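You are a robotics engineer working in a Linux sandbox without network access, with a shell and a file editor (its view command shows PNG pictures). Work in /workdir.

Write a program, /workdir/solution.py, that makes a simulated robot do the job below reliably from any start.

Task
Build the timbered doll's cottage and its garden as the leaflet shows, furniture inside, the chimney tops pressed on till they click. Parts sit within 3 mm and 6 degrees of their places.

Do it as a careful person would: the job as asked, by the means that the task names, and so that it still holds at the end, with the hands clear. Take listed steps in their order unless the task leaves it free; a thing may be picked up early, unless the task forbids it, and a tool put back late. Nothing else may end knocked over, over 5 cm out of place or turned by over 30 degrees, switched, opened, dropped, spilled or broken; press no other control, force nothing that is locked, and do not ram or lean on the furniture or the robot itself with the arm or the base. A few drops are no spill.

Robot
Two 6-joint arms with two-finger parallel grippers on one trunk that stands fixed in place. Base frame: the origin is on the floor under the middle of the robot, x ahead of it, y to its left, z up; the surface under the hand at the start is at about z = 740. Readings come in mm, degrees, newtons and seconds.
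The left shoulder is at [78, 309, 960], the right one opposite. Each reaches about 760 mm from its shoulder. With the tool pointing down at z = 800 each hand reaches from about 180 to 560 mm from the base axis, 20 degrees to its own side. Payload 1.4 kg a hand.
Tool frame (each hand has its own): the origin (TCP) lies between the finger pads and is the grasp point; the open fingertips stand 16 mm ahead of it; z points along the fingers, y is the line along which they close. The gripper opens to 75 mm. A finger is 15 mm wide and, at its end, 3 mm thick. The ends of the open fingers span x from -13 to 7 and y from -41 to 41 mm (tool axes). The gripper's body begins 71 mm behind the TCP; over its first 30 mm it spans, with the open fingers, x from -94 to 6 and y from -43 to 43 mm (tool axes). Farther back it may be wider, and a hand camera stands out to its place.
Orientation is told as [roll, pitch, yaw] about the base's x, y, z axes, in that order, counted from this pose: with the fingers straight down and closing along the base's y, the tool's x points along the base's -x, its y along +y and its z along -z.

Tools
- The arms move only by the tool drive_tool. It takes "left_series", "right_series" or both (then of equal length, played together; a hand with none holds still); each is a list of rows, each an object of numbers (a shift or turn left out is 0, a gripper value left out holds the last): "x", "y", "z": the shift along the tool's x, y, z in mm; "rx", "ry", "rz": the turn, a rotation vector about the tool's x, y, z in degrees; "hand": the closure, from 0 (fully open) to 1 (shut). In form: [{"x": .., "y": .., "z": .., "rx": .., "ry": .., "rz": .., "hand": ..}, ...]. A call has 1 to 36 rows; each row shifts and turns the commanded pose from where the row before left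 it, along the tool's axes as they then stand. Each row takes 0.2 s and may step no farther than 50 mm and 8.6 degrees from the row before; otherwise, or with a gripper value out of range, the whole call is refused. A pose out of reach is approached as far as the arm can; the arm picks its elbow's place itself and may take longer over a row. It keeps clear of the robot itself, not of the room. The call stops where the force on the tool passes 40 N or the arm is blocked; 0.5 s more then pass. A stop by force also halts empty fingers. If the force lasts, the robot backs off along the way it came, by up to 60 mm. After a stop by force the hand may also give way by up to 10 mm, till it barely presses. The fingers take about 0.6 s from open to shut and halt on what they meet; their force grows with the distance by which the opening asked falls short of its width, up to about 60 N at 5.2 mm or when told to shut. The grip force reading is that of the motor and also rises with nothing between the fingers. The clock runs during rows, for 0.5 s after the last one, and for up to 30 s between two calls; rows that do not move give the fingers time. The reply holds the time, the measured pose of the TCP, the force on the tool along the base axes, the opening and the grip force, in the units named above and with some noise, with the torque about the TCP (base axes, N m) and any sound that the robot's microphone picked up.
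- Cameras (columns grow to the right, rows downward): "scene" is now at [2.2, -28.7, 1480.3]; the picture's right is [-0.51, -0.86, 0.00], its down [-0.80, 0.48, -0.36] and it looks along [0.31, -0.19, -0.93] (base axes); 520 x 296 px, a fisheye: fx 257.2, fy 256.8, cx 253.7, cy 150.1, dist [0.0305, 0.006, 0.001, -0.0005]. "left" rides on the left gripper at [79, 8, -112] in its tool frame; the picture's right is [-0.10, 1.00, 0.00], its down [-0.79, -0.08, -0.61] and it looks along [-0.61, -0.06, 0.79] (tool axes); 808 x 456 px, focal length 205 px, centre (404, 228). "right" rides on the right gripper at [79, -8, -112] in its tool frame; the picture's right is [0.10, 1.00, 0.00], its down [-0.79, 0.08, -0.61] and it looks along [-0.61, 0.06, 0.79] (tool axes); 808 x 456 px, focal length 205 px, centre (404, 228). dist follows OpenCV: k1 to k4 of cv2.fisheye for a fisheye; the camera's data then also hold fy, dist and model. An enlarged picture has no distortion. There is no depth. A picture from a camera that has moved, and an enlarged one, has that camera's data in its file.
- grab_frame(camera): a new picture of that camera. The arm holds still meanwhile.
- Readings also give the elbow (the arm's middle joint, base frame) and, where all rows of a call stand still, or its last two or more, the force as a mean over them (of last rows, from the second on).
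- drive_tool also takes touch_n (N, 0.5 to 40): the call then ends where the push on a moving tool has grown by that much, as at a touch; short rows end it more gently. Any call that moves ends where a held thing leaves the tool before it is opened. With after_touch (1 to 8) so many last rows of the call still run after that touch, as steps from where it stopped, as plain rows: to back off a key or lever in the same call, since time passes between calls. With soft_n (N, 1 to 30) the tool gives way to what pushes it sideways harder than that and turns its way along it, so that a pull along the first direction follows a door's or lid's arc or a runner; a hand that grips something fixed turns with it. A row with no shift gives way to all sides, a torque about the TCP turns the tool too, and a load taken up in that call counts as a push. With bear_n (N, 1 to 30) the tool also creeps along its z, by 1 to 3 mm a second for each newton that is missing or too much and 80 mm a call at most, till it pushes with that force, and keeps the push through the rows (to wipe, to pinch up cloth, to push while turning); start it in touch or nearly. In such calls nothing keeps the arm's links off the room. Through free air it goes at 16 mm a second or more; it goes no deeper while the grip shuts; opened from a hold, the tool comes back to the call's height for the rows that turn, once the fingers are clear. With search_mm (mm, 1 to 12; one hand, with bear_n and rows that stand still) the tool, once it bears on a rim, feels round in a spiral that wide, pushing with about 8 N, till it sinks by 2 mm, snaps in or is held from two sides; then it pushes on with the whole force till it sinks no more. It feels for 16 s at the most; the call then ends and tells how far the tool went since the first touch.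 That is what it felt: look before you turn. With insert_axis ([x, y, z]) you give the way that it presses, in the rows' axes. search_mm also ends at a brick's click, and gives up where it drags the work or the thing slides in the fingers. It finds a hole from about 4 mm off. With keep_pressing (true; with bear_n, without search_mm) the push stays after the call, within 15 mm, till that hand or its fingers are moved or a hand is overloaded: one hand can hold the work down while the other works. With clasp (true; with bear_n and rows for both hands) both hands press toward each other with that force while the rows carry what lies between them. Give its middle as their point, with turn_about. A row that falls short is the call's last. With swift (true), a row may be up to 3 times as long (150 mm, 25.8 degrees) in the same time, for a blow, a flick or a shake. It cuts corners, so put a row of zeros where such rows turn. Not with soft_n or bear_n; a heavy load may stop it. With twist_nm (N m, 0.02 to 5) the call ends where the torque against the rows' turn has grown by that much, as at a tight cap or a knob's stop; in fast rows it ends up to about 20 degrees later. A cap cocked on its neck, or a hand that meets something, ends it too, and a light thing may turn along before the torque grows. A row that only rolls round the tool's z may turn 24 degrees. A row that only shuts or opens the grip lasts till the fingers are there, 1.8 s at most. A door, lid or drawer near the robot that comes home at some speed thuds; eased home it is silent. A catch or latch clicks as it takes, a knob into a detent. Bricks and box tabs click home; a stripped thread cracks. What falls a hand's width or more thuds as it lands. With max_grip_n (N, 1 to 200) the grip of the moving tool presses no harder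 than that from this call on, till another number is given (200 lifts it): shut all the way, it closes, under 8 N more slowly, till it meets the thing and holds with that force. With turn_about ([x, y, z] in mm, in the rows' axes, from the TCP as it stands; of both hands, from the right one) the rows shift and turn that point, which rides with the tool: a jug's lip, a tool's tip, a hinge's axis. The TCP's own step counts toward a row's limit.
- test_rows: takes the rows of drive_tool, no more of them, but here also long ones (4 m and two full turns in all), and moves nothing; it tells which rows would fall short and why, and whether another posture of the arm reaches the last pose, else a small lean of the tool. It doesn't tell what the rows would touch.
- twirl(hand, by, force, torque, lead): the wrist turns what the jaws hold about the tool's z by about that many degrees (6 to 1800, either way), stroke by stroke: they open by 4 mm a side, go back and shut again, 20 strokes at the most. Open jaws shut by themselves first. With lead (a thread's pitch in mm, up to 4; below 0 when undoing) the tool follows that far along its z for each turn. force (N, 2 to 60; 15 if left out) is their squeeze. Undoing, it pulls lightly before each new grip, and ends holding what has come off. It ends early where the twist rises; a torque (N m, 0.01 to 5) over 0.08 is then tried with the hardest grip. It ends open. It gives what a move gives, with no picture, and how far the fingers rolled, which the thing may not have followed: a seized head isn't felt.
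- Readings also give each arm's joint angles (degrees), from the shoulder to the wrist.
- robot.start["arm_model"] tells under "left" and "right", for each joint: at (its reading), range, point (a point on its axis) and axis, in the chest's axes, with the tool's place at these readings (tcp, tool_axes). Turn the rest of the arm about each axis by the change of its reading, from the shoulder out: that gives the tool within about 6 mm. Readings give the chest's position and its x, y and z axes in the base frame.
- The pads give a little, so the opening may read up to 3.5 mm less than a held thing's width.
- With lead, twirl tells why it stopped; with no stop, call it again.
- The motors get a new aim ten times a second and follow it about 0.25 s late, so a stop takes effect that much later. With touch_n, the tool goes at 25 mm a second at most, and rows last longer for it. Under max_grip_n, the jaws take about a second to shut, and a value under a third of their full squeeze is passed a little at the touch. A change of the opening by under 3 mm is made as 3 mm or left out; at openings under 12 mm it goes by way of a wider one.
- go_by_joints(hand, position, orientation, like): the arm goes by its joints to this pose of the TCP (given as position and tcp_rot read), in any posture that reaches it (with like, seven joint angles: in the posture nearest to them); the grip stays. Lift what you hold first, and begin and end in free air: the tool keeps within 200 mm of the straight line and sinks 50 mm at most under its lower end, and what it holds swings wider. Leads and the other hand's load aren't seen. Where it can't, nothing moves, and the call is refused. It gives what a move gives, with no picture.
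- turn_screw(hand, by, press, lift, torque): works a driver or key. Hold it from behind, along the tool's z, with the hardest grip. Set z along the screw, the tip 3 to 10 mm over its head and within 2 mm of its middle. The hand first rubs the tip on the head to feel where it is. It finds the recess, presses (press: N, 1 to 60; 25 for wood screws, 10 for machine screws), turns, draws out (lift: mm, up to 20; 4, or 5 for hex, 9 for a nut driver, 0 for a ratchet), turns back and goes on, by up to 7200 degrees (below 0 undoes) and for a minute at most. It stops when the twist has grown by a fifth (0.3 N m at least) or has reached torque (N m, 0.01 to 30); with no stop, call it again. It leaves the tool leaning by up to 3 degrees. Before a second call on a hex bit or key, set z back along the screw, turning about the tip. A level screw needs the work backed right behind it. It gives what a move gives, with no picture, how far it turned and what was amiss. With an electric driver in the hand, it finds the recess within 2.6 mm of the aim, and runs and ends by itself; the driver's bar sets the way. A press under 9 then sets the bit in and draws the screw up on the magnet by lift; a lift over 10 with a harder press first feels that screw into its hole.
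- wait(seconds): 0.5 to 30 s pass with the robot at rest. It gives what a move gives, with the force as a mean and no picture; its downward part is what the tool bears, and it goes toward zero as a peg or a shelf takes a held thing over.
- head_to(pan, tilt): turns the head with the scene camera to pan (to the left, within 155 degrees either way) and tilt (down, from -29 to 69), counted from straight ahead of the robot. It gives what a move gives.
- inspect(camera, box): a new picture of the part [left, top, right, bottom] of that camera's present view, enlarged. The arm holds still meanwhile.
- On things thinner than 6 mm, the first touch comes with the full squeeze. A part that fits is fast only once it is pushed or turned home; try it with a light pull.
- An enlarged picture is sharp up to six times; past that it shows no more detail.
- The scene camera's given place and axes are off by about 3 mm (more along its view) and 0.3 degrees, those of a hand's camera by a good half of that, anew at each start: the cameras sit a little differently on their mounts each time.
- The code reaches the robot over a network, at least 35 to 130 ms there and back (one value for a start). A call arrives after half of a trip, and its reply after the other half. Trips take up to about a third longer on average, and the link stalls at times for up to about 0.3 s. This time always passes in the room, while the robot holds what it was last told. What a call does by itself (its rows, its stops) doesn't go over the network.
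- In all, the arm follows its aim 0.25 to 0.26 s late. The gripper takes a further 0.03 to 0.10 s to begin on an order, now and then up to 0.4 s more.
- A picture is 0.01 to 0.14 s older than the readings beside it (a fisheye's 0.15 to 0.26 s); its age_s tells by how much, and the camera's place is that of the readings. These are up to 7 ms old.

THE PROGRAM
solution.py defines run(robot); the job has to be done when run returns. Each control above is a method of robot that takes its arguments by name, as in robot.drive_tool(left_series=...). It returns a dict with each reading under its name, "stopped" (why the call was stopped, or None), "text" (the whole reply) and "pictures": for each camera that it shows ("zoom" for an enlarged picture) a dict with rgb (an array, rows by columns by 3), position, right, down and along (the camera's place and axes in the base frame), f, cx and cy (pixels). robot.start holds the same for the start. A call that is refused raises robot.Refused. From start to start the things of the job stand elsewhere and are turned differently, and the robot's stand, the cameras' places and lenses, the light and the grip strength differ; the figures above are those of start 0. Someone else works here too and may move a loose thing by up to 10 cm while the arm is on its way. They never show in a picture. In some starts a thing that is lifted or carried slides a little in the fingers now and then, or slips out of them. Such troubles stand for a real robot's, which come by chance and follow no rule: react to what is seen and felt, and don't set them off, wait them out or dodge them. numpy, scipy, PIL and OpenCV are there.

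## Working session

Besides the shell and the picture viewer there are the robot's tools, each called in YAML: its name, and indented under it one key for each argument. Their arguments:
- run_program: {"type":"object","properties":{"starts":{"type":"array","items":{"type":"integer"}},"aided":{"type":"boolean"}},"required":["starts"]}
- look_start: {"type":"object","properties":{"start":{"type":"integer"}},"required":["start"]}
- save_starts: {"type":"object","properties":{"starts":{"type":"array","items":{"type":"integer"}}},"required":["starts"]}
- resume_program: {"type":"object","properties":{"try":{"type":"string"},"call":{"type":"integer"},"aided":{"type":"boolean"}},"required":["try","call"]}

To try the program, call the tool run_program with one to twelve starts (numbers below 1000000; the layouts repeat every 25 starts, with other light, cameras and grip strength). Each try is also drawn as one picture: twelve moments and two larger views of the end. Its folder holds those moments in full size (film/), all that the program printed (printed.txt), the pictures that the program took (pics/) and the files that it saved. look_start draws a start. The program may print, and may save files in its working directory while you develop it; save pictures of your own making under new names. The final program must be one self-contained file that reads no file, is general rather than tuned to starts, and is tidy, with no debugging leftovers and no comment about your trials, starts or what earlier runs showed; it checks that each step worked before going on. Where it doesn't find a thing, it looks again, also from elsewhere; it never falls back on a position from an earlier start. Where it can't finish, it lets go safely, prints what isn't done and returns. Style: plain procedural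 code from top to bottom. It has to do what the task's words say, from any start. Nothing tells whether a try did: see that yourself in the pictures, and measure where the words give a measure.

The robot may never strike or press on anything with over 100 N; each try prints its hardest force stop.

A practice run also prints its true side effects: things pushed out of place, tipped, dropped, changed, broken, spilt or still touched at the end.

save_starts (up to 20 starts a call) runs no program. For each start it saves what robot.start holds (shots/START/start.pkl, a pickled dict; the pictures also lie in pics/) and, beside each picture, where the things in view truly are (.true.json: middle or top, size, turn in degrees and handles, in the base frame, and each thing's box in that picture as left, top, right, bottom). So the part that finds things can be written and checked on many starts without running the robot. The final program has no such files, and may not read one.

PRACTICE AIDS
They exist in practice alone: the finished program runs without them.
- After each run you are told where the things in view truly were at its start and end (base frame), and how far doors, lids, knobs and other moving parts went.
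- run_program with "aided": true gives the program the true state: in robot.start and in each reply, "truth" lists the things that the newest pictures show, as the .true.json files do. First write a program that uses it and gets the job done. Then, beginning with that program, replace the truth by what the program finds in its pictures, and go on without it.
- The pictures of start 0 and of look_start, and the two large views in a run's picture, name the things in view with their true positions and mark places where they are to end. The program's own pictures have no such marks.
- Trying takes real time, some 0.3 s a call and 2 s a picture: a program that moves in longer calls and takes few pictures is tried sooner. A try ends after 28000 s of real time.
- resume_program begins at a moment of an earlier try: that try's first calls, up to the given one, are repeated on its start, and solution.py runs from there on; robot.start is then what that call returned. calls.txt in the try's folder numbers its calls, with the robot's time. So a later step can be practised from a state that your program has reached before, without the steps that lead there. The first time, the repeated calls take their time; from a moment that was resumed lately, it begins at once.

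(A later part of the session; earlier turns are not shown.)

```bash
cd /workdir && cat src/h_find.py
```

```text
# ---------------------------------------------------------------------------
# Finding parts: trying many poses against what the known things leave unexplained
# ---------------------------------------------------------------------------

ASPECTS = unit(np.c_[np.cos(2.39996 * np.arange(200)), np.sin(2.39996 * np.arange(200)),
                     np.tan(np.arcsin(np.linspace(-0.995, 0.995, 200)))])
TABLE_TOP = shape([block(TABLE_FRONT + 3, 500, -600, 600, -30, TABLE_Z, TABLE)], 999)
BACKDROP = shape([block(-3000, 3000, -3000, 3000, -60, -40, MASK)] + EASEL[:2], 999)


def tone(colours):
    """Brightness and two measures of hue."""
    colours = np.maximum(colours, 0)
    light = colours.mean(-1)
    red, green, blue = np.moveaxis(colours, -1, 0) / (light + 12)
    return np.stack([np.log(light + 12), red - blue, 2 * green - red - blue], -1).astype(np.float32)


def mismatch(seen, expected):
    """How badly tones agree; shade is forgiven more than hue."""
    d = seen - expected
    return np.log1p((d[..., 0] / np.where(d[..., 0] < 0, 0.5, 0.25)) ** 2 + (d[..., 1] / 0.11) ** 2 + (d[..., 2] / 0.11) ** 2)


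def weigh(view, bodies, scale):
    """Adds to a view its tones, how badly bodies explain them, and the depth of those, at scale pixels a cell."""
    pixels = np.mgrid[:view["size"][1]:scale, :view["size"][0]:scale][::-1].transpose(1, 2, 0).astype(float)
    bodies = bodies + [(TABLE_TOP, np.eye(4)), (BACKDROP, np.eye(4))]
    depth, colour, normal = cast(bodies, view["T"][:3, 3], rays(view, pixels.reshape(-1, 2)))
    depth = np.where((colour[:, 0] > 0) & np.isfinite(depth), depth, 0).reshape(pixels.shape[:2]).astype(np.float32)
    seen, expected = tone(sample(view, pixels) / view["gain"]), tone(lit(colour, normal[:, 2:])).reshape(pixels.shape[:2] + (3,))
    miss = np.min([mismatch(seen, np.roll(expected, (a, b), (0, 1))) for a in (-1, 0, 1) for b in (-1, 0, 1)], 0)
    depth[cv2.erode(depth, np.ones((5, 5))) == 0] = 0
    depth[[0, -1]] = depth[:, [0, -1]] = 0
    return dict(view, scale=scale, evidence=np.dstack([seen, np.minimum(miss, 2.5), depth]),
                level=(normal[:, 2].reshape(depth.shape) > 0.5) & (depth > 0))


def aspects_of(kind):
    """For each of the directions: points of a kind that show from there, their colours and normals, and its area."""
    if "aspects" not in kind:
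        found, dice = [], np.random.default_rng(0)
        for direction in ASPECTS:
            across = unit(np.cross(direction, (0.01, 0.02, 1)))
            frame = np.array([across, np.cross(direction, across), direction])
            corners = kind["shape"]["points"] @ frame.T
            low, span = corners.min(0), np.ptp(corners, axis=0)
            spots = (low + span * np.c_[(np.mgrid[:20, :20].reshape(2, -1).T + dice.random((400, 2))) / 20, np.full(400, 0.5)]) @ frame
            origin = kind["middle"] + 3000 * direction
            depth, colour, normal = cast([(kind["shape"], np.eye(4))], origin, spots - origin)
            hits = np.flatnonzero(np.isfinite(depth))
            k = hits[np.linspace(0, len(hits) - 1, 110).astype(int)]
            found.append((origin + (spots - origin)[k] * depth[k, None], colour[k], normal[k],
                          span[0] * span[1] * len(hits) / 400))
        kind["aspects"] = [np.array(column, np.float32) for column in zip(*found)]
    return kind["aspects"]


def rests_of(kind, firmness=0.1):
    """The ways in which a kind of part lies on a flat top without tipping, as poses with its middle over the origin."""
    planes, rests, marks = ConvexHull(kind["shape"]["points"]).equations, [], []
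    heights = -(planes[:, :3] @ kind["middle"] + planes[:, 3])
    for normal, height in sorted(zip(planes[:, :3], heights), key=lambda face: face[1]):
        slant = planes[:, :3] @ normal
        margin = ((heights - height * slant) / np.sqrt(1.00001 - slant ** 2))[slant < 0.9999].min()
        rolls = not kind["turns"] and abs(normal[2]) < 0.5
        if margin > (0.1 if rolls else firmness) * height and all(mark @ normal < 0.98 for mark in marks):
            marks += [turn(Z, angle) @ normal for angle in kind["turns"] or range(0, 360, 10)]
            R = turn(np.cross(normal, -Z) + 1e-6 * X, angle_between(normal, -Z))
            rests.append(pose(height * Z - R @ kind["middle"], R))
    return np.array(rests)


def dropped(kind, poses, ground):
    """The poses moved up or down till they touch the ground."""
    points = spread_out(poses, kind["skin"][::1 + len(kind["skin"]) // 250])
    poses[:, 2, 3] += (ground.ravel()[cells_of(points)] - points[..., 2]).max(1)
    return poses


def support_for(kind, poses, views):
    """For each pose, how much better the views are explained with the part there, and over what area it shows."""
    points, colours, normals, areas = aspects_of(kind)
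    R, middles = poses[:, :3, :3].astype(np.float32), poses[:, :3, :3] @ kind["middle"] + poses[:, :3, 3]
    total, shown = np.zeros(len(poses)), np.zeros(len(poses))
    for view in views:
        aspect = (np.einsum("ijk,ij->ik", R, view["T"][:3, 3] - middles) @ ASPECTS.T).argmax(1)
        M = (inverse(view["T"]) @ poses).astype(np.float32)
        local = points[aspect] @ M[:, :3, :3].transpose(0, 2, 1) + M[:, None, :3, 3]
        rows, columns = view["evidence"].shape[:2]
        u, v = (np.clip((view["centre"][k] + view["f"] * local[..., k] / np.maximum(local[..., 2], 1)) / view["scale"] + 0.5,
                        0, last).astype(int) for k, last in enumerate((columns - 1, rows - 1)))
        seen = view["evidence"].reshape(-1, 5)[v * columns + u]
        expected = tone(lit(colours[aspect], normals[aspect] @ R[:, 2, :, None]))
        visible = (local[..., 2] < seen[..., 4] + 4) & (local[..., 2] > 20)
        total += ((seen[..., 3] - np.minimum(mismatch(seen[..., :3], expected), 2.5)) * visible).mean(1) * areas[aspect]
        shown += visible.mean(1) * areas[aspect]
    return total, shown


def exact_support(kind, T, view):
    """Like support_for, for one pose in one view and from all of its cells."""
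    corners = project(view, apply(T, kind["shape"]["points"]))[0] / view["scale"]
    (u0, v0), (u1, v1) = np.clip([corners.min(0), corners.max(0) + 1], 0, view["evidence"].shape[1::-1]).astype(int)
    pixels = np.mgrid[v0:v1, u0:u1][::-1].reshape(2, -1).T * float(view["scale"])
    depth, colour, normal = cast([(kind["shape"], T)], view["T"][:3, 3], rays(view, pixels))
    seen = view["evidence"][v0:v1, u0:u1].reshape(-1, 5)
    slant = np.linalg.norm(rays(view, pixels), axis=1)
    area = np.where(depth < seen[:, 4] + 4, depth * view["scale"] / view["f"], 0) ** 2 / slant
    return (seen[:, 3] - np.minimum(mismatch(seen[:, :3], tone(lit(colour, normal[:, 2:]))), 2.5)) @ area, area.sum()


def jostled(kind, poses, twists):
    """Poses shifted, and turned about the part's middle."""
    middles = poses[:, :3, :3] @ kind["middle"] + poses[:, :3, 3]
    moved = poses.copy()
    moved[:, :3, :3] = Rotation.from_rotvec(twists[:, 3:]).as_matrix() @ poses[:, :3, :3]
    moved[:, :3, 3] = middles + twists[:, :3] - moved[:, :3, :3] @ kind["middle"]
    return moved


def climb(poses, rate, vary):
    """Improves poses by trial, giving up the worse ones as it goes. Returns the best few and their rating."""
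    ratings = rate(poses)
    for count, step in ((150, 1), (100, 1), (70, 0.8), (50, 0.6), (36, 0.5), (26, 0.4), (20, 0.3), (16, 0.2), (12, 0.15), (12, 0.1)):
        best = np.argsort(-ratings)[:count]
        poses, ratings, tries = poses[best], ratings[best], 600 // count
        varied = vary(np.repeat(poses, tries, 0), step)
        rated = rate(varied).reshape(-1, tries)
        better = np.flatnonzero(rated.max(1) > ratings)
        poses[better], ratings[better] = varied[better * tries + rated.argmax(1)[better]], rated.max(1)[better]
    best = np.argsort(-ratings)
    return poses[best], ratings[best]


def search_table(kind, view, cells, ground, dice):
    """Likely poses of a lying or standing part in some cells of a weighed view, and how much each explains."""
    points, colours, _, _ = aspects_of(kind)
    rests, count = np.r_[rests_of(kind), np.eye(4)[None]], 8000
    evidence = view["evidence"].reshape(-1, 5)
    cell = dice.choice(np.flatnonzero(cells), count)
    rest, spot = dice.integers(len(rests), size=count), dice.integers(points.shape[1], size=count)
    aspect = (rests[:, 2, :3] @ ASPECTS.T).argmax(1)[rest]
    best = np.argsort(mismatch(evidence[cell, :3], tone(lit(colours[aspect, spot], 1))) - evidence[cell, 3] + dice.random(count))[:2000]
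    poses = jostled(kind, rests[rest[best]], np.outer(dice.uniform(0, 2 * np.pi, len(best)), np.eye(6)[5]))
    anchors = np.einsum("ijk,ik->ij", poses[:, :3, :3], points[aspect, spot][best]) + poses[:, :3, 3]
    sight = rays(view, np.c_[np.divmod(cell[best], view["evidence"].shape[1])][:, ::-1] * view["scale"])
    origin = view["T"][:3, 3]
    poses[:, :3, 3] += origin + sight * (anchors[:, 2:] - origin[2]) / np.minimum(sight[:, 2:], -0.01) - anchors

    def rate(trials):
        total, _ = support_for(kind, trials, [view])
        tilt = 1 - (trials[:, 2, :3] @ level.T).max(1)
        return total - np.abs(total) * np.minimum(0.5 * tilt, 0.2)

    def vary(trials, step):
        twists = dice.normal(0, step, (len(trials), 6)) * np.r_[[1.5 + kind["size"] / 12] * 3, 0.15, 0.15, 0.3]
        twists[:, 3:5] *= dice.random((len(trials), 1)) < 0.35
        return dropped(kind, jostled(kind, trials, twists), ground)

    level = np.concatenate([variants(kind, rest)[:, 2, :3] for rest in rests])
    return climb(dropped(kind, poses, ground), rate, vary)


def oddities(view):
    """The unexplained patches of a weighed view, largest first: their areas, cells and points in space."""
    depth = view["evidence"][..., 4]
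    odd = np.uint8((view["evidence"][..., 3] > 1.1) & view["level"])
    count, labels = cv2.connectedComponents(cv2.morphologyEx(odd, cv2.MORPH_OPEN, np.ones((3, 3))))
    patches = []
    for label in range(1, count):
        cells = labels == label
        area = ((depth[cells] * view["scale"] / view["f"]) ** 2).sum()
        if area > 70:
            points = view["T"][:3, 3] + rays(view, np.argwhere(cells)[:, ::-1] * view["scale"]) * depth[cells][:, None]
            patches.append({"area": area, "cells": cells, "points": points})
    return sorted(patches, key=lambda patch: -patch["area"])


def fit_part(kind, views, bodies, T, cov, reaches=(8, 5, 3, 2), search=0):
    return fit(views, bodies + [(kind["shape"], T)], [len(bodies)], T, cov, reaches=reaches, search=search)


def fit_near(kind, views, bodies, T, cov=spread(2.5, 2)):
    """Like fit_part, for a part that may be farther from T than its edges are from each other."""
    tables, root, dice = [], np.linalg.cholesky(cov), np.random.default_rng(0)
    for view in views:
        edges = visible_edges(view, bodies + [(kind["shape"], T)], [len(bodies)], 4.0, 200)
        if len(edges["at"]) > 5:
            points = apply(T, edges["at"])
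            g = edge_gradient(view, points, edges["normal"])
            J = np.c_[g, np.cross(points - apply(T, kind["middle"]), g)] @ root
            reach = int(np.clip(2.5 * np.linalg.norm(J, axis=1).mean(), 8, 70))
            quality = edge_response(view, edges, project(view, points)[0], reach)[1].astype(np.float32)
            tables.append((J, reach, cv2.GaussianBlur(quality, (21, 1), 1 + reach / 25)))

    def rate(trials):
        agreed = [quality[np.arange(len(J)), np.clip(trials @ J.T + reach + 0.5, 0, 2 * reach).astype(int)].sum(1) / np.sqrt(len(J))
                  for J, reach, quality in tables]
        return sum(agreed) - 0.03 * (trials ** 2).sum(1)

    guesses = climb(dice.normal(0, 1, (3000, 6)), rate, lambda trials, step: trials + dice.normal(0, step / 4, trials.shape))[0]
    fits = [fit_part(kind, views, bodies, T, cov, (14, 8, 5, 3, 2)),
            fit_part(kind, views, bodies, jostled(kind, T[None], guesses[:1] @ root.T)[0], cov, (5, 3, 2))]
    return fits[int(fits[1][2] > fits[0][2] + 0.02)]


def fit_lying(kind, views, bodies, T, ground):
    """Fits a part that rests on the ground; if it is nearly flat, it is taken to be flat."""
    T, _, found = fit_part(kind, views, bodies, T, spread((3, 3, 1.5), (4, 4, 6)), (14, 8, 5, 3))
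    ups = np.concatenate([variants(kind, rest)[:, 2, :3] for rest in [*rests_of(kind), np.eye(4)]])
    up = ups[(ups @ T[2, :3]).argmax()]
    if not kind["turns"]:
        up = np.r_[unit(T[2, :2]) * np.hypot(*up[:2]), up[2]]
    slant = angle_between(T[:3, :3] @ up, Z)
    flat = dropped(kind, turned(T, turn(np.cross(T[:3, :3] @ up, Z), slant), apply(T, kind["middle"]))[None], ground)[0]
    if slant < 6 and gap(flat, T)[0] < 5:
        flat, _, flat_found = fit_part(kind, views, bodies, flat, spread((3, 3, 0.15), (0.3, 0.3, 4)))
        if flat_found > found - 0.05:
            return flat, flat_found
    return T, found


def look_alikes(kind, T):
    """T, and T turned end for end where that changes a kind but little."""
    if len(kind["turns"]) == 2:
        return [T]
    return [T, turned(T, turn(T[:3, 2] if kind["turns"] else T[:3, 0], 180), apply(T, kind["centre"]))]


def identify(job, view, patch, names, bodies, ground):
    """Which of the kinds named explains a patch of a weighed view best, and how it lies; None if none does well."""
    view = dict(view, evidence=view["evidence"].copy())
    elsewhere = cv2.dilate(np.uint8(patch["cells"]), np.ones((15, 15))) == 0
    view["evidence"][elsewhere & view["level"], 3] *= 0.4
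    trials = []
    for name in names:
        kind, areas = KINDS[name], aspects_of(KINDS[name])[3]
        if np.median(areas) / 6 < patch["area"] < areas.max() * 4:
            poses, ratings = search_table(kind, view, patch["cells"], ground, job["dice"])
            trials += [(ratings[k], name, T) for k, T in enumerate(poses)
                       if all(gap(T, same)[1] > 15 for better in poses[:k] for alike in look_alikes(kind, better)
                              for same in variants(kind, alike))]
    trials.sort(key=lambda trial: -trial[0])
    results = []
    for rating, name, guess in trials[:3]:
        kind = KINDS[name]
        for T in look_alikes(kind, guess) if rating > 0.8 * trials[0][0] else ():
            T, found = fit_lying(kind, [view], bodies, T, ground)
            total, shown = exact_support(kind, T, view)
            whole = area_from(kind, T, view)
            DEBUG("      ", name, "%.0f %.0f q %.2f shown %.2f found %.2f" % (rating, total, total / (shown + 1), shown / whole, found), T[:3, 3], T[2, :3])
            if found > 0.4 and total > 0.5 * shown and shown > 0.5 * whole:
                results.append((total * (0.5 + found) * (1 + 0.15 * (T[2, 2] > 0.85)), name, T))
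    return max(results, key=lambda result: result[0])[1:] if results else None


def missing_parts(job):
    return [part for part in job["parts"] if part["T"] is None and not part["hand"]]


def take_stock(job, hand, region):
    """Brings what is known of the loose parts in a region up to date, from where a hand's camera stands."""
    overview, passed = look(job, hand, region), []
    if overview["found"] < 0.45:
        return
    scale = int(np.clip(overview["f"] / np.linalg.norm(overview["T"][:3, 3] - region.mean(0)) * 1.6, 2, 4))
    lying = [part for part in job["parts"] if part["T"] is not None and not part["hand"] and not part["done"]]
    view = weigh(overview, scenery(job, lying), scale)
    for part in lying:
        if within(region, part["T"][:3, 3]) and is_gone(job, part, view):
            DEBUG("   gone", part["kind"], part["T"][:3, 3])
            DEBUG_view(overview, scenery(job, [part]), part, "gone")
            part["T"] = None
    for name, x, y, _, _ in HOLDERS:
        part, T = next((part for part in missing_parts(job) if part["kind"] == name), None), flat_pose(x, y)
        if part and within(region, T[:3, 3]) and all(gap(T, there)[0] > 10 for _, there in part_bodies(job)):
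            part["T"] = T if edges_found(KINDS[name], overview, scenery(job), T) > 0.55 else None
    view = None
    while missing_parts(job):
        view = view or weigh(overview, scenery(job), scale)
        patches = [patch for patch in oddities(view) if within(region, patch["points"].mean(0))
                   and all(np.linalg.norm(patch["points"].mean(0) - spot) > 8 for spot in passed)]
        if not patches:
            return
        points = patches[0]["points"]
        passed.append(points.mean(0))
        DEBUG("   patch %.0f" % patches[0]["area"], passed[-1])
        margin = 10 + 0.25 * np.ptp(points, axis=0).max()
        bodies = scenery(job)
        close = hand_picture(job, hand, box_corners(points.min(0) - [margin, margin, 0], points.max(0) + [margin, margin, 0]))
        close["T"] = overview["T"]
        exposure = np.median(sample(close, project(close, points)[0]) / (sample(overview, project(overview, points)[0]) + 1e-3))
        close = weigh(dict(close, gain=overview["gain"] * exposure), bodies, 4)
        patch = min(oddities(close), key=lambda patch: np.linalg.norm(patch["points"] - passed[-1], axis=1).min(), default=None)
        found = patch and identify(job, close, patch, {part["kind"] for part in missing_parts(job)}, bodies, ground_of(job))
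        if found:
            part = min((part for part in missing_parts(job) if part["kind"] == found[0]),
                       key=lambda part: np.linalg.norm(part["seen at"] - found[1][:3, 3]))
            part.update({"T": found[1], "seen at": found[1][:3, 3],
                         "end seen": abs(unit(close["T"][:3, 3] - found[1][:3, 3]) @ found[1][:3, 2]) > 0.35})
            DEBUG("   found", part["kind"], part["T"][:3, 3], part["T"][2, :3], "%.0f" % yaw_of(part["T"]))
            DEBUG_view(close, bodies, part, "found")
            view = None


def within(corners, point):
    return (point[:2] > corners.min(0)[:2]).all() and (point[:2] < corners.max(0)[:2]).all()


def area_from(kind, T, view):
    return aspects_of(kind)[3][(ASPECTS @ apply(inverse(T), view["T"][:3, 3])).argmax()]


def edges_found(kind, view, bodies, T):
    return fit_part(kind, [view], bodies, T, spread(1, 1), (3, 2))[2]


def is_there(kind, T, views, bodies, found):
    """Whether a fit is to be believed: most of its edges were found, or a fair share of them and its colours."""
    return found > 0.6 or found > 0.3 and sum(exact_support(kind, T, weigh(view, bodies, 6))[0] for view in views) > 0


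def is_gone(job, part, view):
    """Whether a view that was weighed without a part is better explained so, and lacks the part's edges."""
    kind, T = KINDS[part["kind"]], part["T"]
    total, shown = exact_support(kind, T, view)
    pixels = shown * (view["f"] / project(view, T[:3, 3])[1]) ** 2
    return (shown > 0.6 * area_from(kind, T, view) and pixels > 200 and total < -0.3 * shown
            and edges_found(kind, view, scenery(job, [part]), T) < 0.3)


def look_at_end(job, part):
    """Finds a lying pot anew from where one of its ends shows, as only its top is black."""
    kind, T = KINDS[part["kind"]], part["T"]
    hand = nearer_hand(job, T[1, 3])
    park(job, other_hand(hand))
    part["end seen"] = True
    if go_to_view(job, hand, corners_of(kind, T, 0), lambda sides: 12 * (np.abs(sides @ T[:3, 2]) - 0.75) ** 2):
        part["T"] = None
        take_stock(job, hand, corners_of(kind, T, 60))


def nearer_hand(job, y):
    return "left" if y + job["kit"][1, 3] > -20 else "right"


def survey(job, wanted, near):
    """Looks over the table, beginning near a place, till the wanted parts are found; tells whether they were."""
    for direction in ((0, 0, 1), (-0.5, 0.5, 1), (-0.5, -0.5, 1), (0.3, 0, 1)):
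        for y in sorted((390, 200, 0, -200, -390), key=lambda y: abs(y - near[1])):
            if all(part["T"] is not None for part in wanted):
                return True
            hand = nearer_hand(job, y)
            park(job, other_hand(hand))
            if go_to_view(job, hand, box_corners((-200, y - 80, 0), (-20, y + 80, 1)), from_direction(direction), UNSEEN):
                take_stock(job, hand, box_corners((-300, y - 130, 0), (80, y + 130, 1)))
    return all(part["T"] is not None for part in wanted)
```

```bash
cd /workdir && cat src/f_move.py src/g_look.py
```

```text
# ---------------------------------------------------------------------------
# Moving
# ---------------------------------------------------------------------------

STIFFNESS = np.array([80, 80, 80, 20, 10, 10.0])  # of the joints, in newton metres per radian
SHOULDER_FRICTION = np.array([0, 0.7, 0, 0, 0, 0])  # degrees by which that joint trails its command
FULL_OPENING = 75.0
RUN_UP = 18.0  # the way that the joints need to settle into a steady descent


class Mishap(Exception):
    """A step did not go as planned and has to be thought over."""


def note_reply(job, reply):
    for hand, arm in job["arms"].items():
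        note_joints(arm, read_joints(arm, reply))
        arm["width"], arm["force"] = reply[hand + "_gripper_width"], np.array(reply[hand + "_force"])
    job["reply"] = reply
    job["clicks"] += any(sound in reply["text"].lower() for sound in ("click", "snap"))


def is_astray(arm, mm, degrees):
    distance, angle = gap(arm["aim"], chain(arm, arm["q"])[0])
    return distance > mm or angle > degrees


def off_trunk(aim, width):
    """An aim, moved as little as need be to where the robot will let its hand go."""
    if trunk_room(aim[None], np.array([width]))[0] >= 3:
        return aim
    moved = np.array([shifted(aim, distance * way) for distance in range(1, 26) for way in (X, Z)])
    return next(iter(moved[trunk_room(moved, np.full(len(moved), width)) >= 3]), aim)


def drive(job, hand, aims, still=1, opening=None, **options):
    """Takes the commanded pose through the aims, which are poses as the robot reckons them."""
    arm = job["arms"][hand]
    aims = [off_trunk(aim, arm["width"]) for aim in aims]
    rows = rows_through(arm["aim"], aims) + [{"x": 0.0} for _ in range(still)]
    if opening is not None:
        rows[0]["hand"] = float(np.clip(1 - opening / FULL_OPENING, 0, 1))
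    arm["aim"] = aims[-1] if aims else arm["aim"]
    for first in range(0, len(rows), 36):
        note_reply(job, job["robot"].drive_tool(**{hand + "_series": rows[first:first + 36]}, **options))
        DEBUG_call(job, hand, len(rows))
        if job["reply"]["stopped"]:
            arm["aim"], arm["bias"] = chain(arm, arm["q"])[0], np.zeros(6)
            raise Mishap(f"the {hand} arm was stopped: {job['reply']['stopped']}")
        if "out of reach" in job["reply"]["text"] and (first + 36 < len(rows) or is_astray(arm, 9, 3)):
            arm["aim"], arm["bias"] = chain(arm, arm["q"])[0], np.zeros(6)
            raise Mishap(f"the {hand} arm fell short of its aim")


def set_opening(job, hand, opening, **options):
    drive(job, hand, [], opening=opening, **options)


def eased(arm, a, b, pace):
    """Aims from the angles a to b that start and end gently, at most pace millimetres apart."""
    count = int(1.5 * max(np.linalg.norm((b - a) * LEVERS) / pace, np.abs(b - a).max() / 8)) + 1
    return [chain(arm, a + (b - a) * (3 - 2 * s) * s * s)[0] for s in np.arange(1, count + 1) / count]


def room_around(job, hand):
    arm = job["arms"][hand]
    return arm_clearance(arm, surroundings(job, hand), arm["q"], arm["width"], TRAVEL_ROOM, load_of(arm))


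def get_clear(job, hand):
    """Draws a hand that is close among things back or up, whichever way gives it the most room."""
    arm, around, tool = job["arms"][hand], surroundings(job, hand), tool_of(job["arms"][hand])
    ways = [Z, -tool[:3, 2], unit(1.01 * Z - tool[:3, 2]), *unit(job["dice"].normal(0, 1, (12, 3)) + Z - tool[:3, 2])]
    steps = [joints_for(arm, shifted(tool, 35 * way)) - joints_for(arm, tool) for way in ways]
    steps += [np.array([0, -4.0, 0, 0, 0, 0]), 45 * unit((arm["park"] - arm["q"]) * LEVERS) / LEVERS]

    def room_along(step):
        rooms = np.array([arm_clearance(arm, around, arm["q"] + share * step, arm["width"], 20, load_of(arm))
                          for share in (0.1, 0.25, 0.5, 0.75, 1)])
        beyond = np.maximum(arm["range"][:, 0] + 2 - arm["q"] - step, arm["q"] + step + 2 - arm["range"][:, 1]).max() > 0
        return rooms.sum() + 8 * np.minimum(rooms - 1, 0).sum() - 1000 * beyond

    drive(job, hand, eased(arm, arm["q"], arm["q"] + max(steps, key=room_along) - SHOULDER_FRICTION, 14))


def travel(job, hand, goal, opening=None):
    """Takes the arm to the angles goal through free air."""
    arm = job["arms"][hand]
    if np.abs(goal - arm["q"]).max() < 2 and opening is None:
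        return
    path = plan_path(job, hand, goal)
    if path is None and room_around(job, hand) < TRAVEL_ROOM:
        get_clear(job, hand)
        path = plan_path(job, hand, goal)
    if path is None:
        raise Mishap(f"no clear way for the {hand} arm")
    path = [solve_joints(arm, arm["aim"])[0]] + path
    drive(job, hand, [T for a, b in zip(path, path[1:]) for T in eased(arm, a, b, 45 if arm["held"] else 70)], opening=opening)
    # The commanded pose is never told, and drifts from what the rows add up to: the readings draw it back.
    arm["aim"] = nudged(arm["aim"], 0.25 * twist_between(arm["aim"], chain(arm, arm["q"])[0]))
    arm["bias"] = np.zeros(6)


def park(job, hand):
    travel(job, hand, job["arms"][hand]["park"])


def make_room(job, hand, tool):
    """Parks the other arm, unless it is well out of the way of a hand that goes to tool."""
    arm, around = job["arms"][hand], obstacles(arm_bodies(job["arms"][other_hand(hand)]))
    goal = joints_for(arm, tool)
    passed = [goal - [0, 12, 0, 0, 0, 0]] + [goal + share * (arm["q"] - goal) for share in (0, 0.2, 0.4, 0.6)]
    if any(arm_clearance(arm, around, q, FULL_OPENING, 50, load_of(arm)) < 40 for q in passed):
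        park(job, other_hand(hand))


def aim_for(arm, tool, force=(0, 0, 0), heading=1):
    """The aim that holds the tool at a true pose and pushes with force, given how the arm has lately trailed.

    The heading is 1 if the shoulder sinks on the way there and -1 if it rises.
    """
    aim = nudged(chain(arm, joints_for(arm, tool) + heading * SHOULDER_FRICTION)[0], arm["bias"])
    if not np.any(force):
        return aim
    q = solve_joints(arm, aim)[0]
    _, P, A = chain(arm, q)
    torque = np.cross(A, aim[:3, 3] - P) @ force / 1000
    return chain(arm, q + np.degrees(torque / STIFFNESS))[0]


def aims_through(arm, tools):
    shoulder = np.r_[arm["q"][1], [joints_for(arm, T)[1] for T in tools]]
    headings = np.clip(np.diff(shoulder) / 0.15, -1, 1)
    return [aim_for(arm, T, heading=heading) for T, heading in zip(tools, headings)]


def glide(job, hand, tools, **options):
    """Moves the tool through true poses."""
    drive(job, hand, aims_through(job["arms"][hand], tools), **options)


def line(a, b, step):
    """Poses from a to b, about step millimetres apart."""
    twist = twist_between(a, b)
    count = int(np.linalg.norm(twist[:3]) / step + np.degrees(np.linalg.norm(twist[3:])) / 6) + 1
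    return [nudged(a, twist * (k + 1) / count) for k in range(count)]


def approach(job, hand, start, tool, gain=0.6):
    """Goes to start and on to tool at an even pace; learns from how far it ends from there, and returns that twist."""
    arm = job["arms"][hand]
    glide(job, hand, line(tool_of(arm), start, 10) + line(start, tool, 4.6))
    error = twist_between(tool_of(arm), tool)
    arm["bias"] = np.clip(arm["bias"] + gain * np.clip(error, -6, 6), *np.outer((-1, 1), [20] * 3 + [0.1] * 3))
    return error


def arrive(job, hand, tool, opening=None):
    """Takes the hand through free air to a true pose, coming down on it from above."""
    make_room(job, hand, tool)
    travel(job, hand, joints_for(job["arms"][hand], tool) - [0, 3, 0, 0, 0, 0], opening)
    approach(job, hand, shifted(tool, RUN_UP * Z), tool, 0.9)


def relax(job, hand):
    """Takes the strain off an arm by commanding the pose that it is in."""
    arm = job["arms"][hand]
    drive(job, hand, [chain(arm, arm["q"])[0]], still=0)




# ---------------------------------------------------------------------------
# Looking
# ---------------------------------------------------------------------------

UNSEEN = [(shape([block(TABLE_FRONT, 80, -500, 500, 0, 85, MASK)], 999), np.eye(4))]  # where parts not yet found may be


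def scenery(job, without=()):
    """All that is known to be there; the fixed bodies come first."""
    robot = [body for arm in job["arms"].values() for body in arm_bodies(arm)] + [(TRUNK, inverse(job["kit"]))]
    return FIXED + part_bodies(job, without) + robot


def set_gain(view, bodies):
    """Estimates the picture's brightness and colour cast from the known bodies in it."""
    pixels = np.mgrid[5:view["size"][0]:18, 5:view["size"][1]:18].reshape(2, -1).T.astype(float)
    depth, colour, normal = cast(bodies, view["T"][:3, 3], rays(view, pixels))
    known = np.isfinite(depth) & (colour[:, 0] > 0)
    if known.sum() > 20:
        view["gain"] = np.median(sample(view, pixels[known]) / lit(colour, normal[:, 2:])[known], axis=0).clip(0.15, 4)


def zoom_box(pixels, size, least):
    """A box of the picture around pixels, shaped like least and no smaller."""
    pixels = np.clip(pixels, 0, size)
    half = np.minimum(np.array(least) / 2 * max(1.0, (np.ptp(pixels, axis=0) / least).max()), size / 2)
    middle = np.clip((pixels.min(0) + pixels.max(0)) / 2, half, size - half)
    return [int(v) for v in np.r_[middle - half, middle + half]]


def hand_picture(job, hand, points=None):
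    """A view from a hand's camera, enlarged around points if there are any, as the arm's model places it."""
    arm = job["arms"][hand]
    T = camera_model(arm, arm["q"], arm["errors"])[0]
    if points is None:
        return make_view(job["robot"].grab_frame(camera=hand)["pictures"][hand], T)
    wide = dict(arm["lens"], T=T)
    box = zoom_box(project(wide, points)[0], wide["size"], wide["size"] / 6)
    return make_view(job["robot"].inspect(camera=hand, box=box)["pictures"]["zoom"], T)


def look(job, hand, points=None):
    """Takes a view with a hand's camera and places it by the fixed or built-in things in it, which teaches the arm's model.

    From a new place, a whole view goes before an enlarged one.
    """
    arm, whole = job["arms"][hand], points is None
    if whole:
        arm["looked"] = arm["q"]
    elif np.linalg.norm((arm["q"] - arm["looked"]) * LEVERS) > 70:
        look(job, hand)
    view, bodies = hand_picture(job, hand, points), scenery(job)
    H = camera_model(arm, arm["q"], arm["errors"])[1]
    cov = H @ arm["doubt"] @ H.T + MODEL_NOISE
    set_gain(view, bodies)
    blur = view["f"] * (np.sqrt(np.trace(cov[:3, :3])) / 250 + np.sqrt(np.trace(cov[3:, 3:])))
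    fits = []
    for search in (int(min(40, 2 * blur)) if blur > 5 else 0, 30)[:1 + whole]:
        if not fits or fits[0][2] < 0.7:
            fits.append(fit([view], bodies, range(len(FIXED)), view["T"], cov + spread(3, 1), True, (8, 5, 3, 2)[not search:], search))
    T, sure, view["found"] = max(fits, key=lambda result: result[2])
    trusted, built = whole, sum(part["done"] for part in job["parts"])
    if view["found"] <= 0.6 and built:
        fits += [fit([view], bodies, range(len(FIXED) + built), view["T"], cov + spread(2, 0.2), True, (8, 5, 3, 2), search)
                 for search in (0, 30)]
        trusted, (T, sure, view["found"]) = True, max(fits, key=lambda result: result[2])
    DEBUG_look(hand, view, T, sure)
    if view["found"] > 0.55:
        learn_arm(arm, T, sure + MODEL_NOISE, trusted and view["found"] > 0.7)
        expected = camera_model(arm, arm["q"], arm["errors"])[0]
        view["T"] = nudged(T, sure @ np.linalg.solve(sure + H @ arm["doubt"] @ H.T + MODEL_NOISE, twist_between(T, expected)))
        set_gain(view, bodies)
    return view


def fisheye_pixels(picture, points):
    local = apply(inverse(camera_pose(picture)), points)
    radius = np.hypot(local[..., 0], local[..., 1]) + 1e-9
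    angle = np.arctan2(radius, local[..., 2])
    bent = angle * (1 + sum(k * angle ** (2 * n + 2) for n, k in enumerate(picture["dist"])))
    return [picture["cx"], picture["cy"]] + local[..., :2] * (bent / radius)[..., None] * [picture["f"], picture["fy"]]


def scene_picture(job, points):
    """An enlarged view of points from the head's camera."""
    wide = job["overview"]
    pixels = fisheye_pixels(wide, apply(job["kit"] @ inverse(job["eye"]), points))
    box = zoom_box(pixels, np.array(np.shape(wide["rgb"])[1::-1]), (86, 86))
    picture = job["robot"].inspect(camera="scene", box=box)["pictures"]["zoom"]
    view = make_view(picture, job["eye"] @ inverse(job["kit"]) @ camera_pose(picture))
    set_gain(view, scenery(job))
    return view


def box_corners(low, high):
    return np.array([(x, y, z) for x in (low[0], high[0]) for y in (low[1], high[1]) for z in (low[2], high[2])], float)


def find_kit(job):
    """Finds the lawn, and by it the kit's frame."""
    robot = job["robot"]
    note_reply(job, robot.head_to(pan=0, tilt=60))
    job["overview"] = wide = robot.grab_frame(camera="scene")["pictures"]["scene"]
    grid = np.stack(np.meshgrid(np.arange(150, 900, 3.0), np.arange(-500, 500, 3.0), [762.0], indexing="ij"), -1)[:, :, 0]
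    plan = cv2.remap(np.asarray(wide["rgb"], np.float32), fisheye_pixels(wide, grid).astype(np.float32), None, cv2.INTER_LINEAR)
    green = np.log(plan[..., 1] + 10) - np.log(plan[..., [0, 2]] + 10).mean(-1)
    lawn = (green > np.median(green) + 0.2).astype(np.float32)
    score = 2 * cv2.boxFilter(lawn, -1, (83, 57), normalize=False) - cv2.boxFilter(lawn, -1, (95, 69), normalize=False)
    job["kit"] = pose(grid[np.unravel_index(score.argmax(), score.shape)] + [28, 0, -LAWN_Z])
    view = scene_picture(job, box_corners((-200, -180, 0), (70, 180, 70)))
    T, _, found = fit([view], FIXED, range(len(FIXED)), view["T"], spread(15, 1.5), True, (8, 5, 3, 2), 20)
    job["kit"] = job["kit"] @ view["T"] @ inverse(T)
    for arm in job["arms"].values():
        arm["kit"] = inverse(job["kit"])
    return found > 0.5


def view_candidates(arm, target):
    """Tool poses from which the hand's camera sees target above its fingers, and the camera's places."""
    azimuth, elevation, distance, roll = (a.ravel() for a in np.meshgrid(
        np.arange(0, 360, 15), (25, 40, 55, 70, 85), (170, 230, 300, 380), np.arange(0, 360, 30)))
    frames = Rotation.from_euler("ZYZ", np.c_[azimuth, 90 + elevation, roll], degrees=True).as_matrix()
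    places = target - frames[:, :, 2] * distance[:, None]
    tools = []
    for raised in (-14, -30):
        cameras = np.tile(np.eye(4), (len(frames), 1, 1))
        cameras[:, :3, :3], cameras[:, :3, 3] = frames @ turn(X, raised), places
        tools.append(cameras @ inverse(mount_of(arm)))
    return np.concatenate(tools), np.tile(places, (2, 1))


def go_to_view(job, hand, points, dislike, keep_off=()):
    """Takes a hand to where its camera sees points; dislike rates directions from them. Tells whether it could."""
    arm, target = job["arms"][hand], points.mean(0)
    tools, places = view_candidates(arm, target)
    q, cost = rough_joints(arm, tools)
    away = np.linalg.norm(places - target, axis=1)
    cost = cost + dislike(unit(places - target)) + (away / 300) ** 2 + np.linalg.norm((q - arm["q"]) * LEVERS, axis=1) / 900
    cost[(tools[:, 2, 3] < 40) | (away < 1.3 * np.ptp(points, axis=0).max())] = np.inf
    around = tuple(np.concatenate(pair) for pair in zip(surroundings(job, hand), obstacles([(AROUND_LEAFLET, np.eye(4)), *keep_off])))
    others = FIXED + part_bodies(job) + arm_bodies(job["arms"][other_hand(hand)]) + [(TRUNK, arm["kit"])]
    options = []
    for k in np.argsort(cost)[:400]:
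        if cost[k] == np.inf or options and cost[k] > min(options)[0] or len(options) > 40:
            break
        if arm_clearance(arm, around, q[k], arm["width"], 30, load_of(arm)) >= 25:
            hidden = (1 - cast(others, places[k], points - places[k])[0]) * away[k] > 3
            options.append((cost[k] + 5 * hidden.mean(), k))
    for _, k in sorted(options)[:3]:
        if plan_path(job, hand, q[k]) is not None:
            travel(job, hand, q[k])
            return True
    return False


def from_direction(direction):
    return lambda directions: 8 * (1 - directions @ unit(direction))


def calibrate_mount(job, hand):
    """Finds how the camera sits on the hand, from the open fingers in its picture."""
    arm = job["arms"][hand]
    fingers = list(zip(FINGER_SHAPES, finger_poses(np.eye(4), arm["width"])))
    view = hand_picture(job, hand, apply(tool_of(arm), box_corners((-10, -50, -25), (10, 50, 22))))
    view["T"] = arm["mount"]
    T, _, found = fit([view], fingers + [(PALM_MASK, np.eye(4))], (0, 1), arm["mount"], spread(2, 0.02), True, (12, 8, 5, 3), 20)
    if found > 0.4:
        arm["mount"] = T
        arm["doubt"][MOUNT, MOUNT] = spread(0.3, 0.17)


def calibrate_arm(job, hand):
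    """Looks at the cottage's base from several sides, till the arm's model foretells what is seen."""
    side = 1 if hand == "left" else -1
    base = box_corners((-110, -125, LAWN_Z), (55, 125, LAWN_Z + 5))
    for direction in ((-0.5, 0.3, 1), (-1, 0.2, 0.8), (-0.3, 1, 0.8), (-0.7, -0.3, 1), (-0.7, 0.7, 0.6), (0, 0.3, 1)):
        if go_to_view(job, hand, base, from_direction(np.multiply(direction, (1, side, 1))), UNSEEN):
            look(job, hand, base)
```

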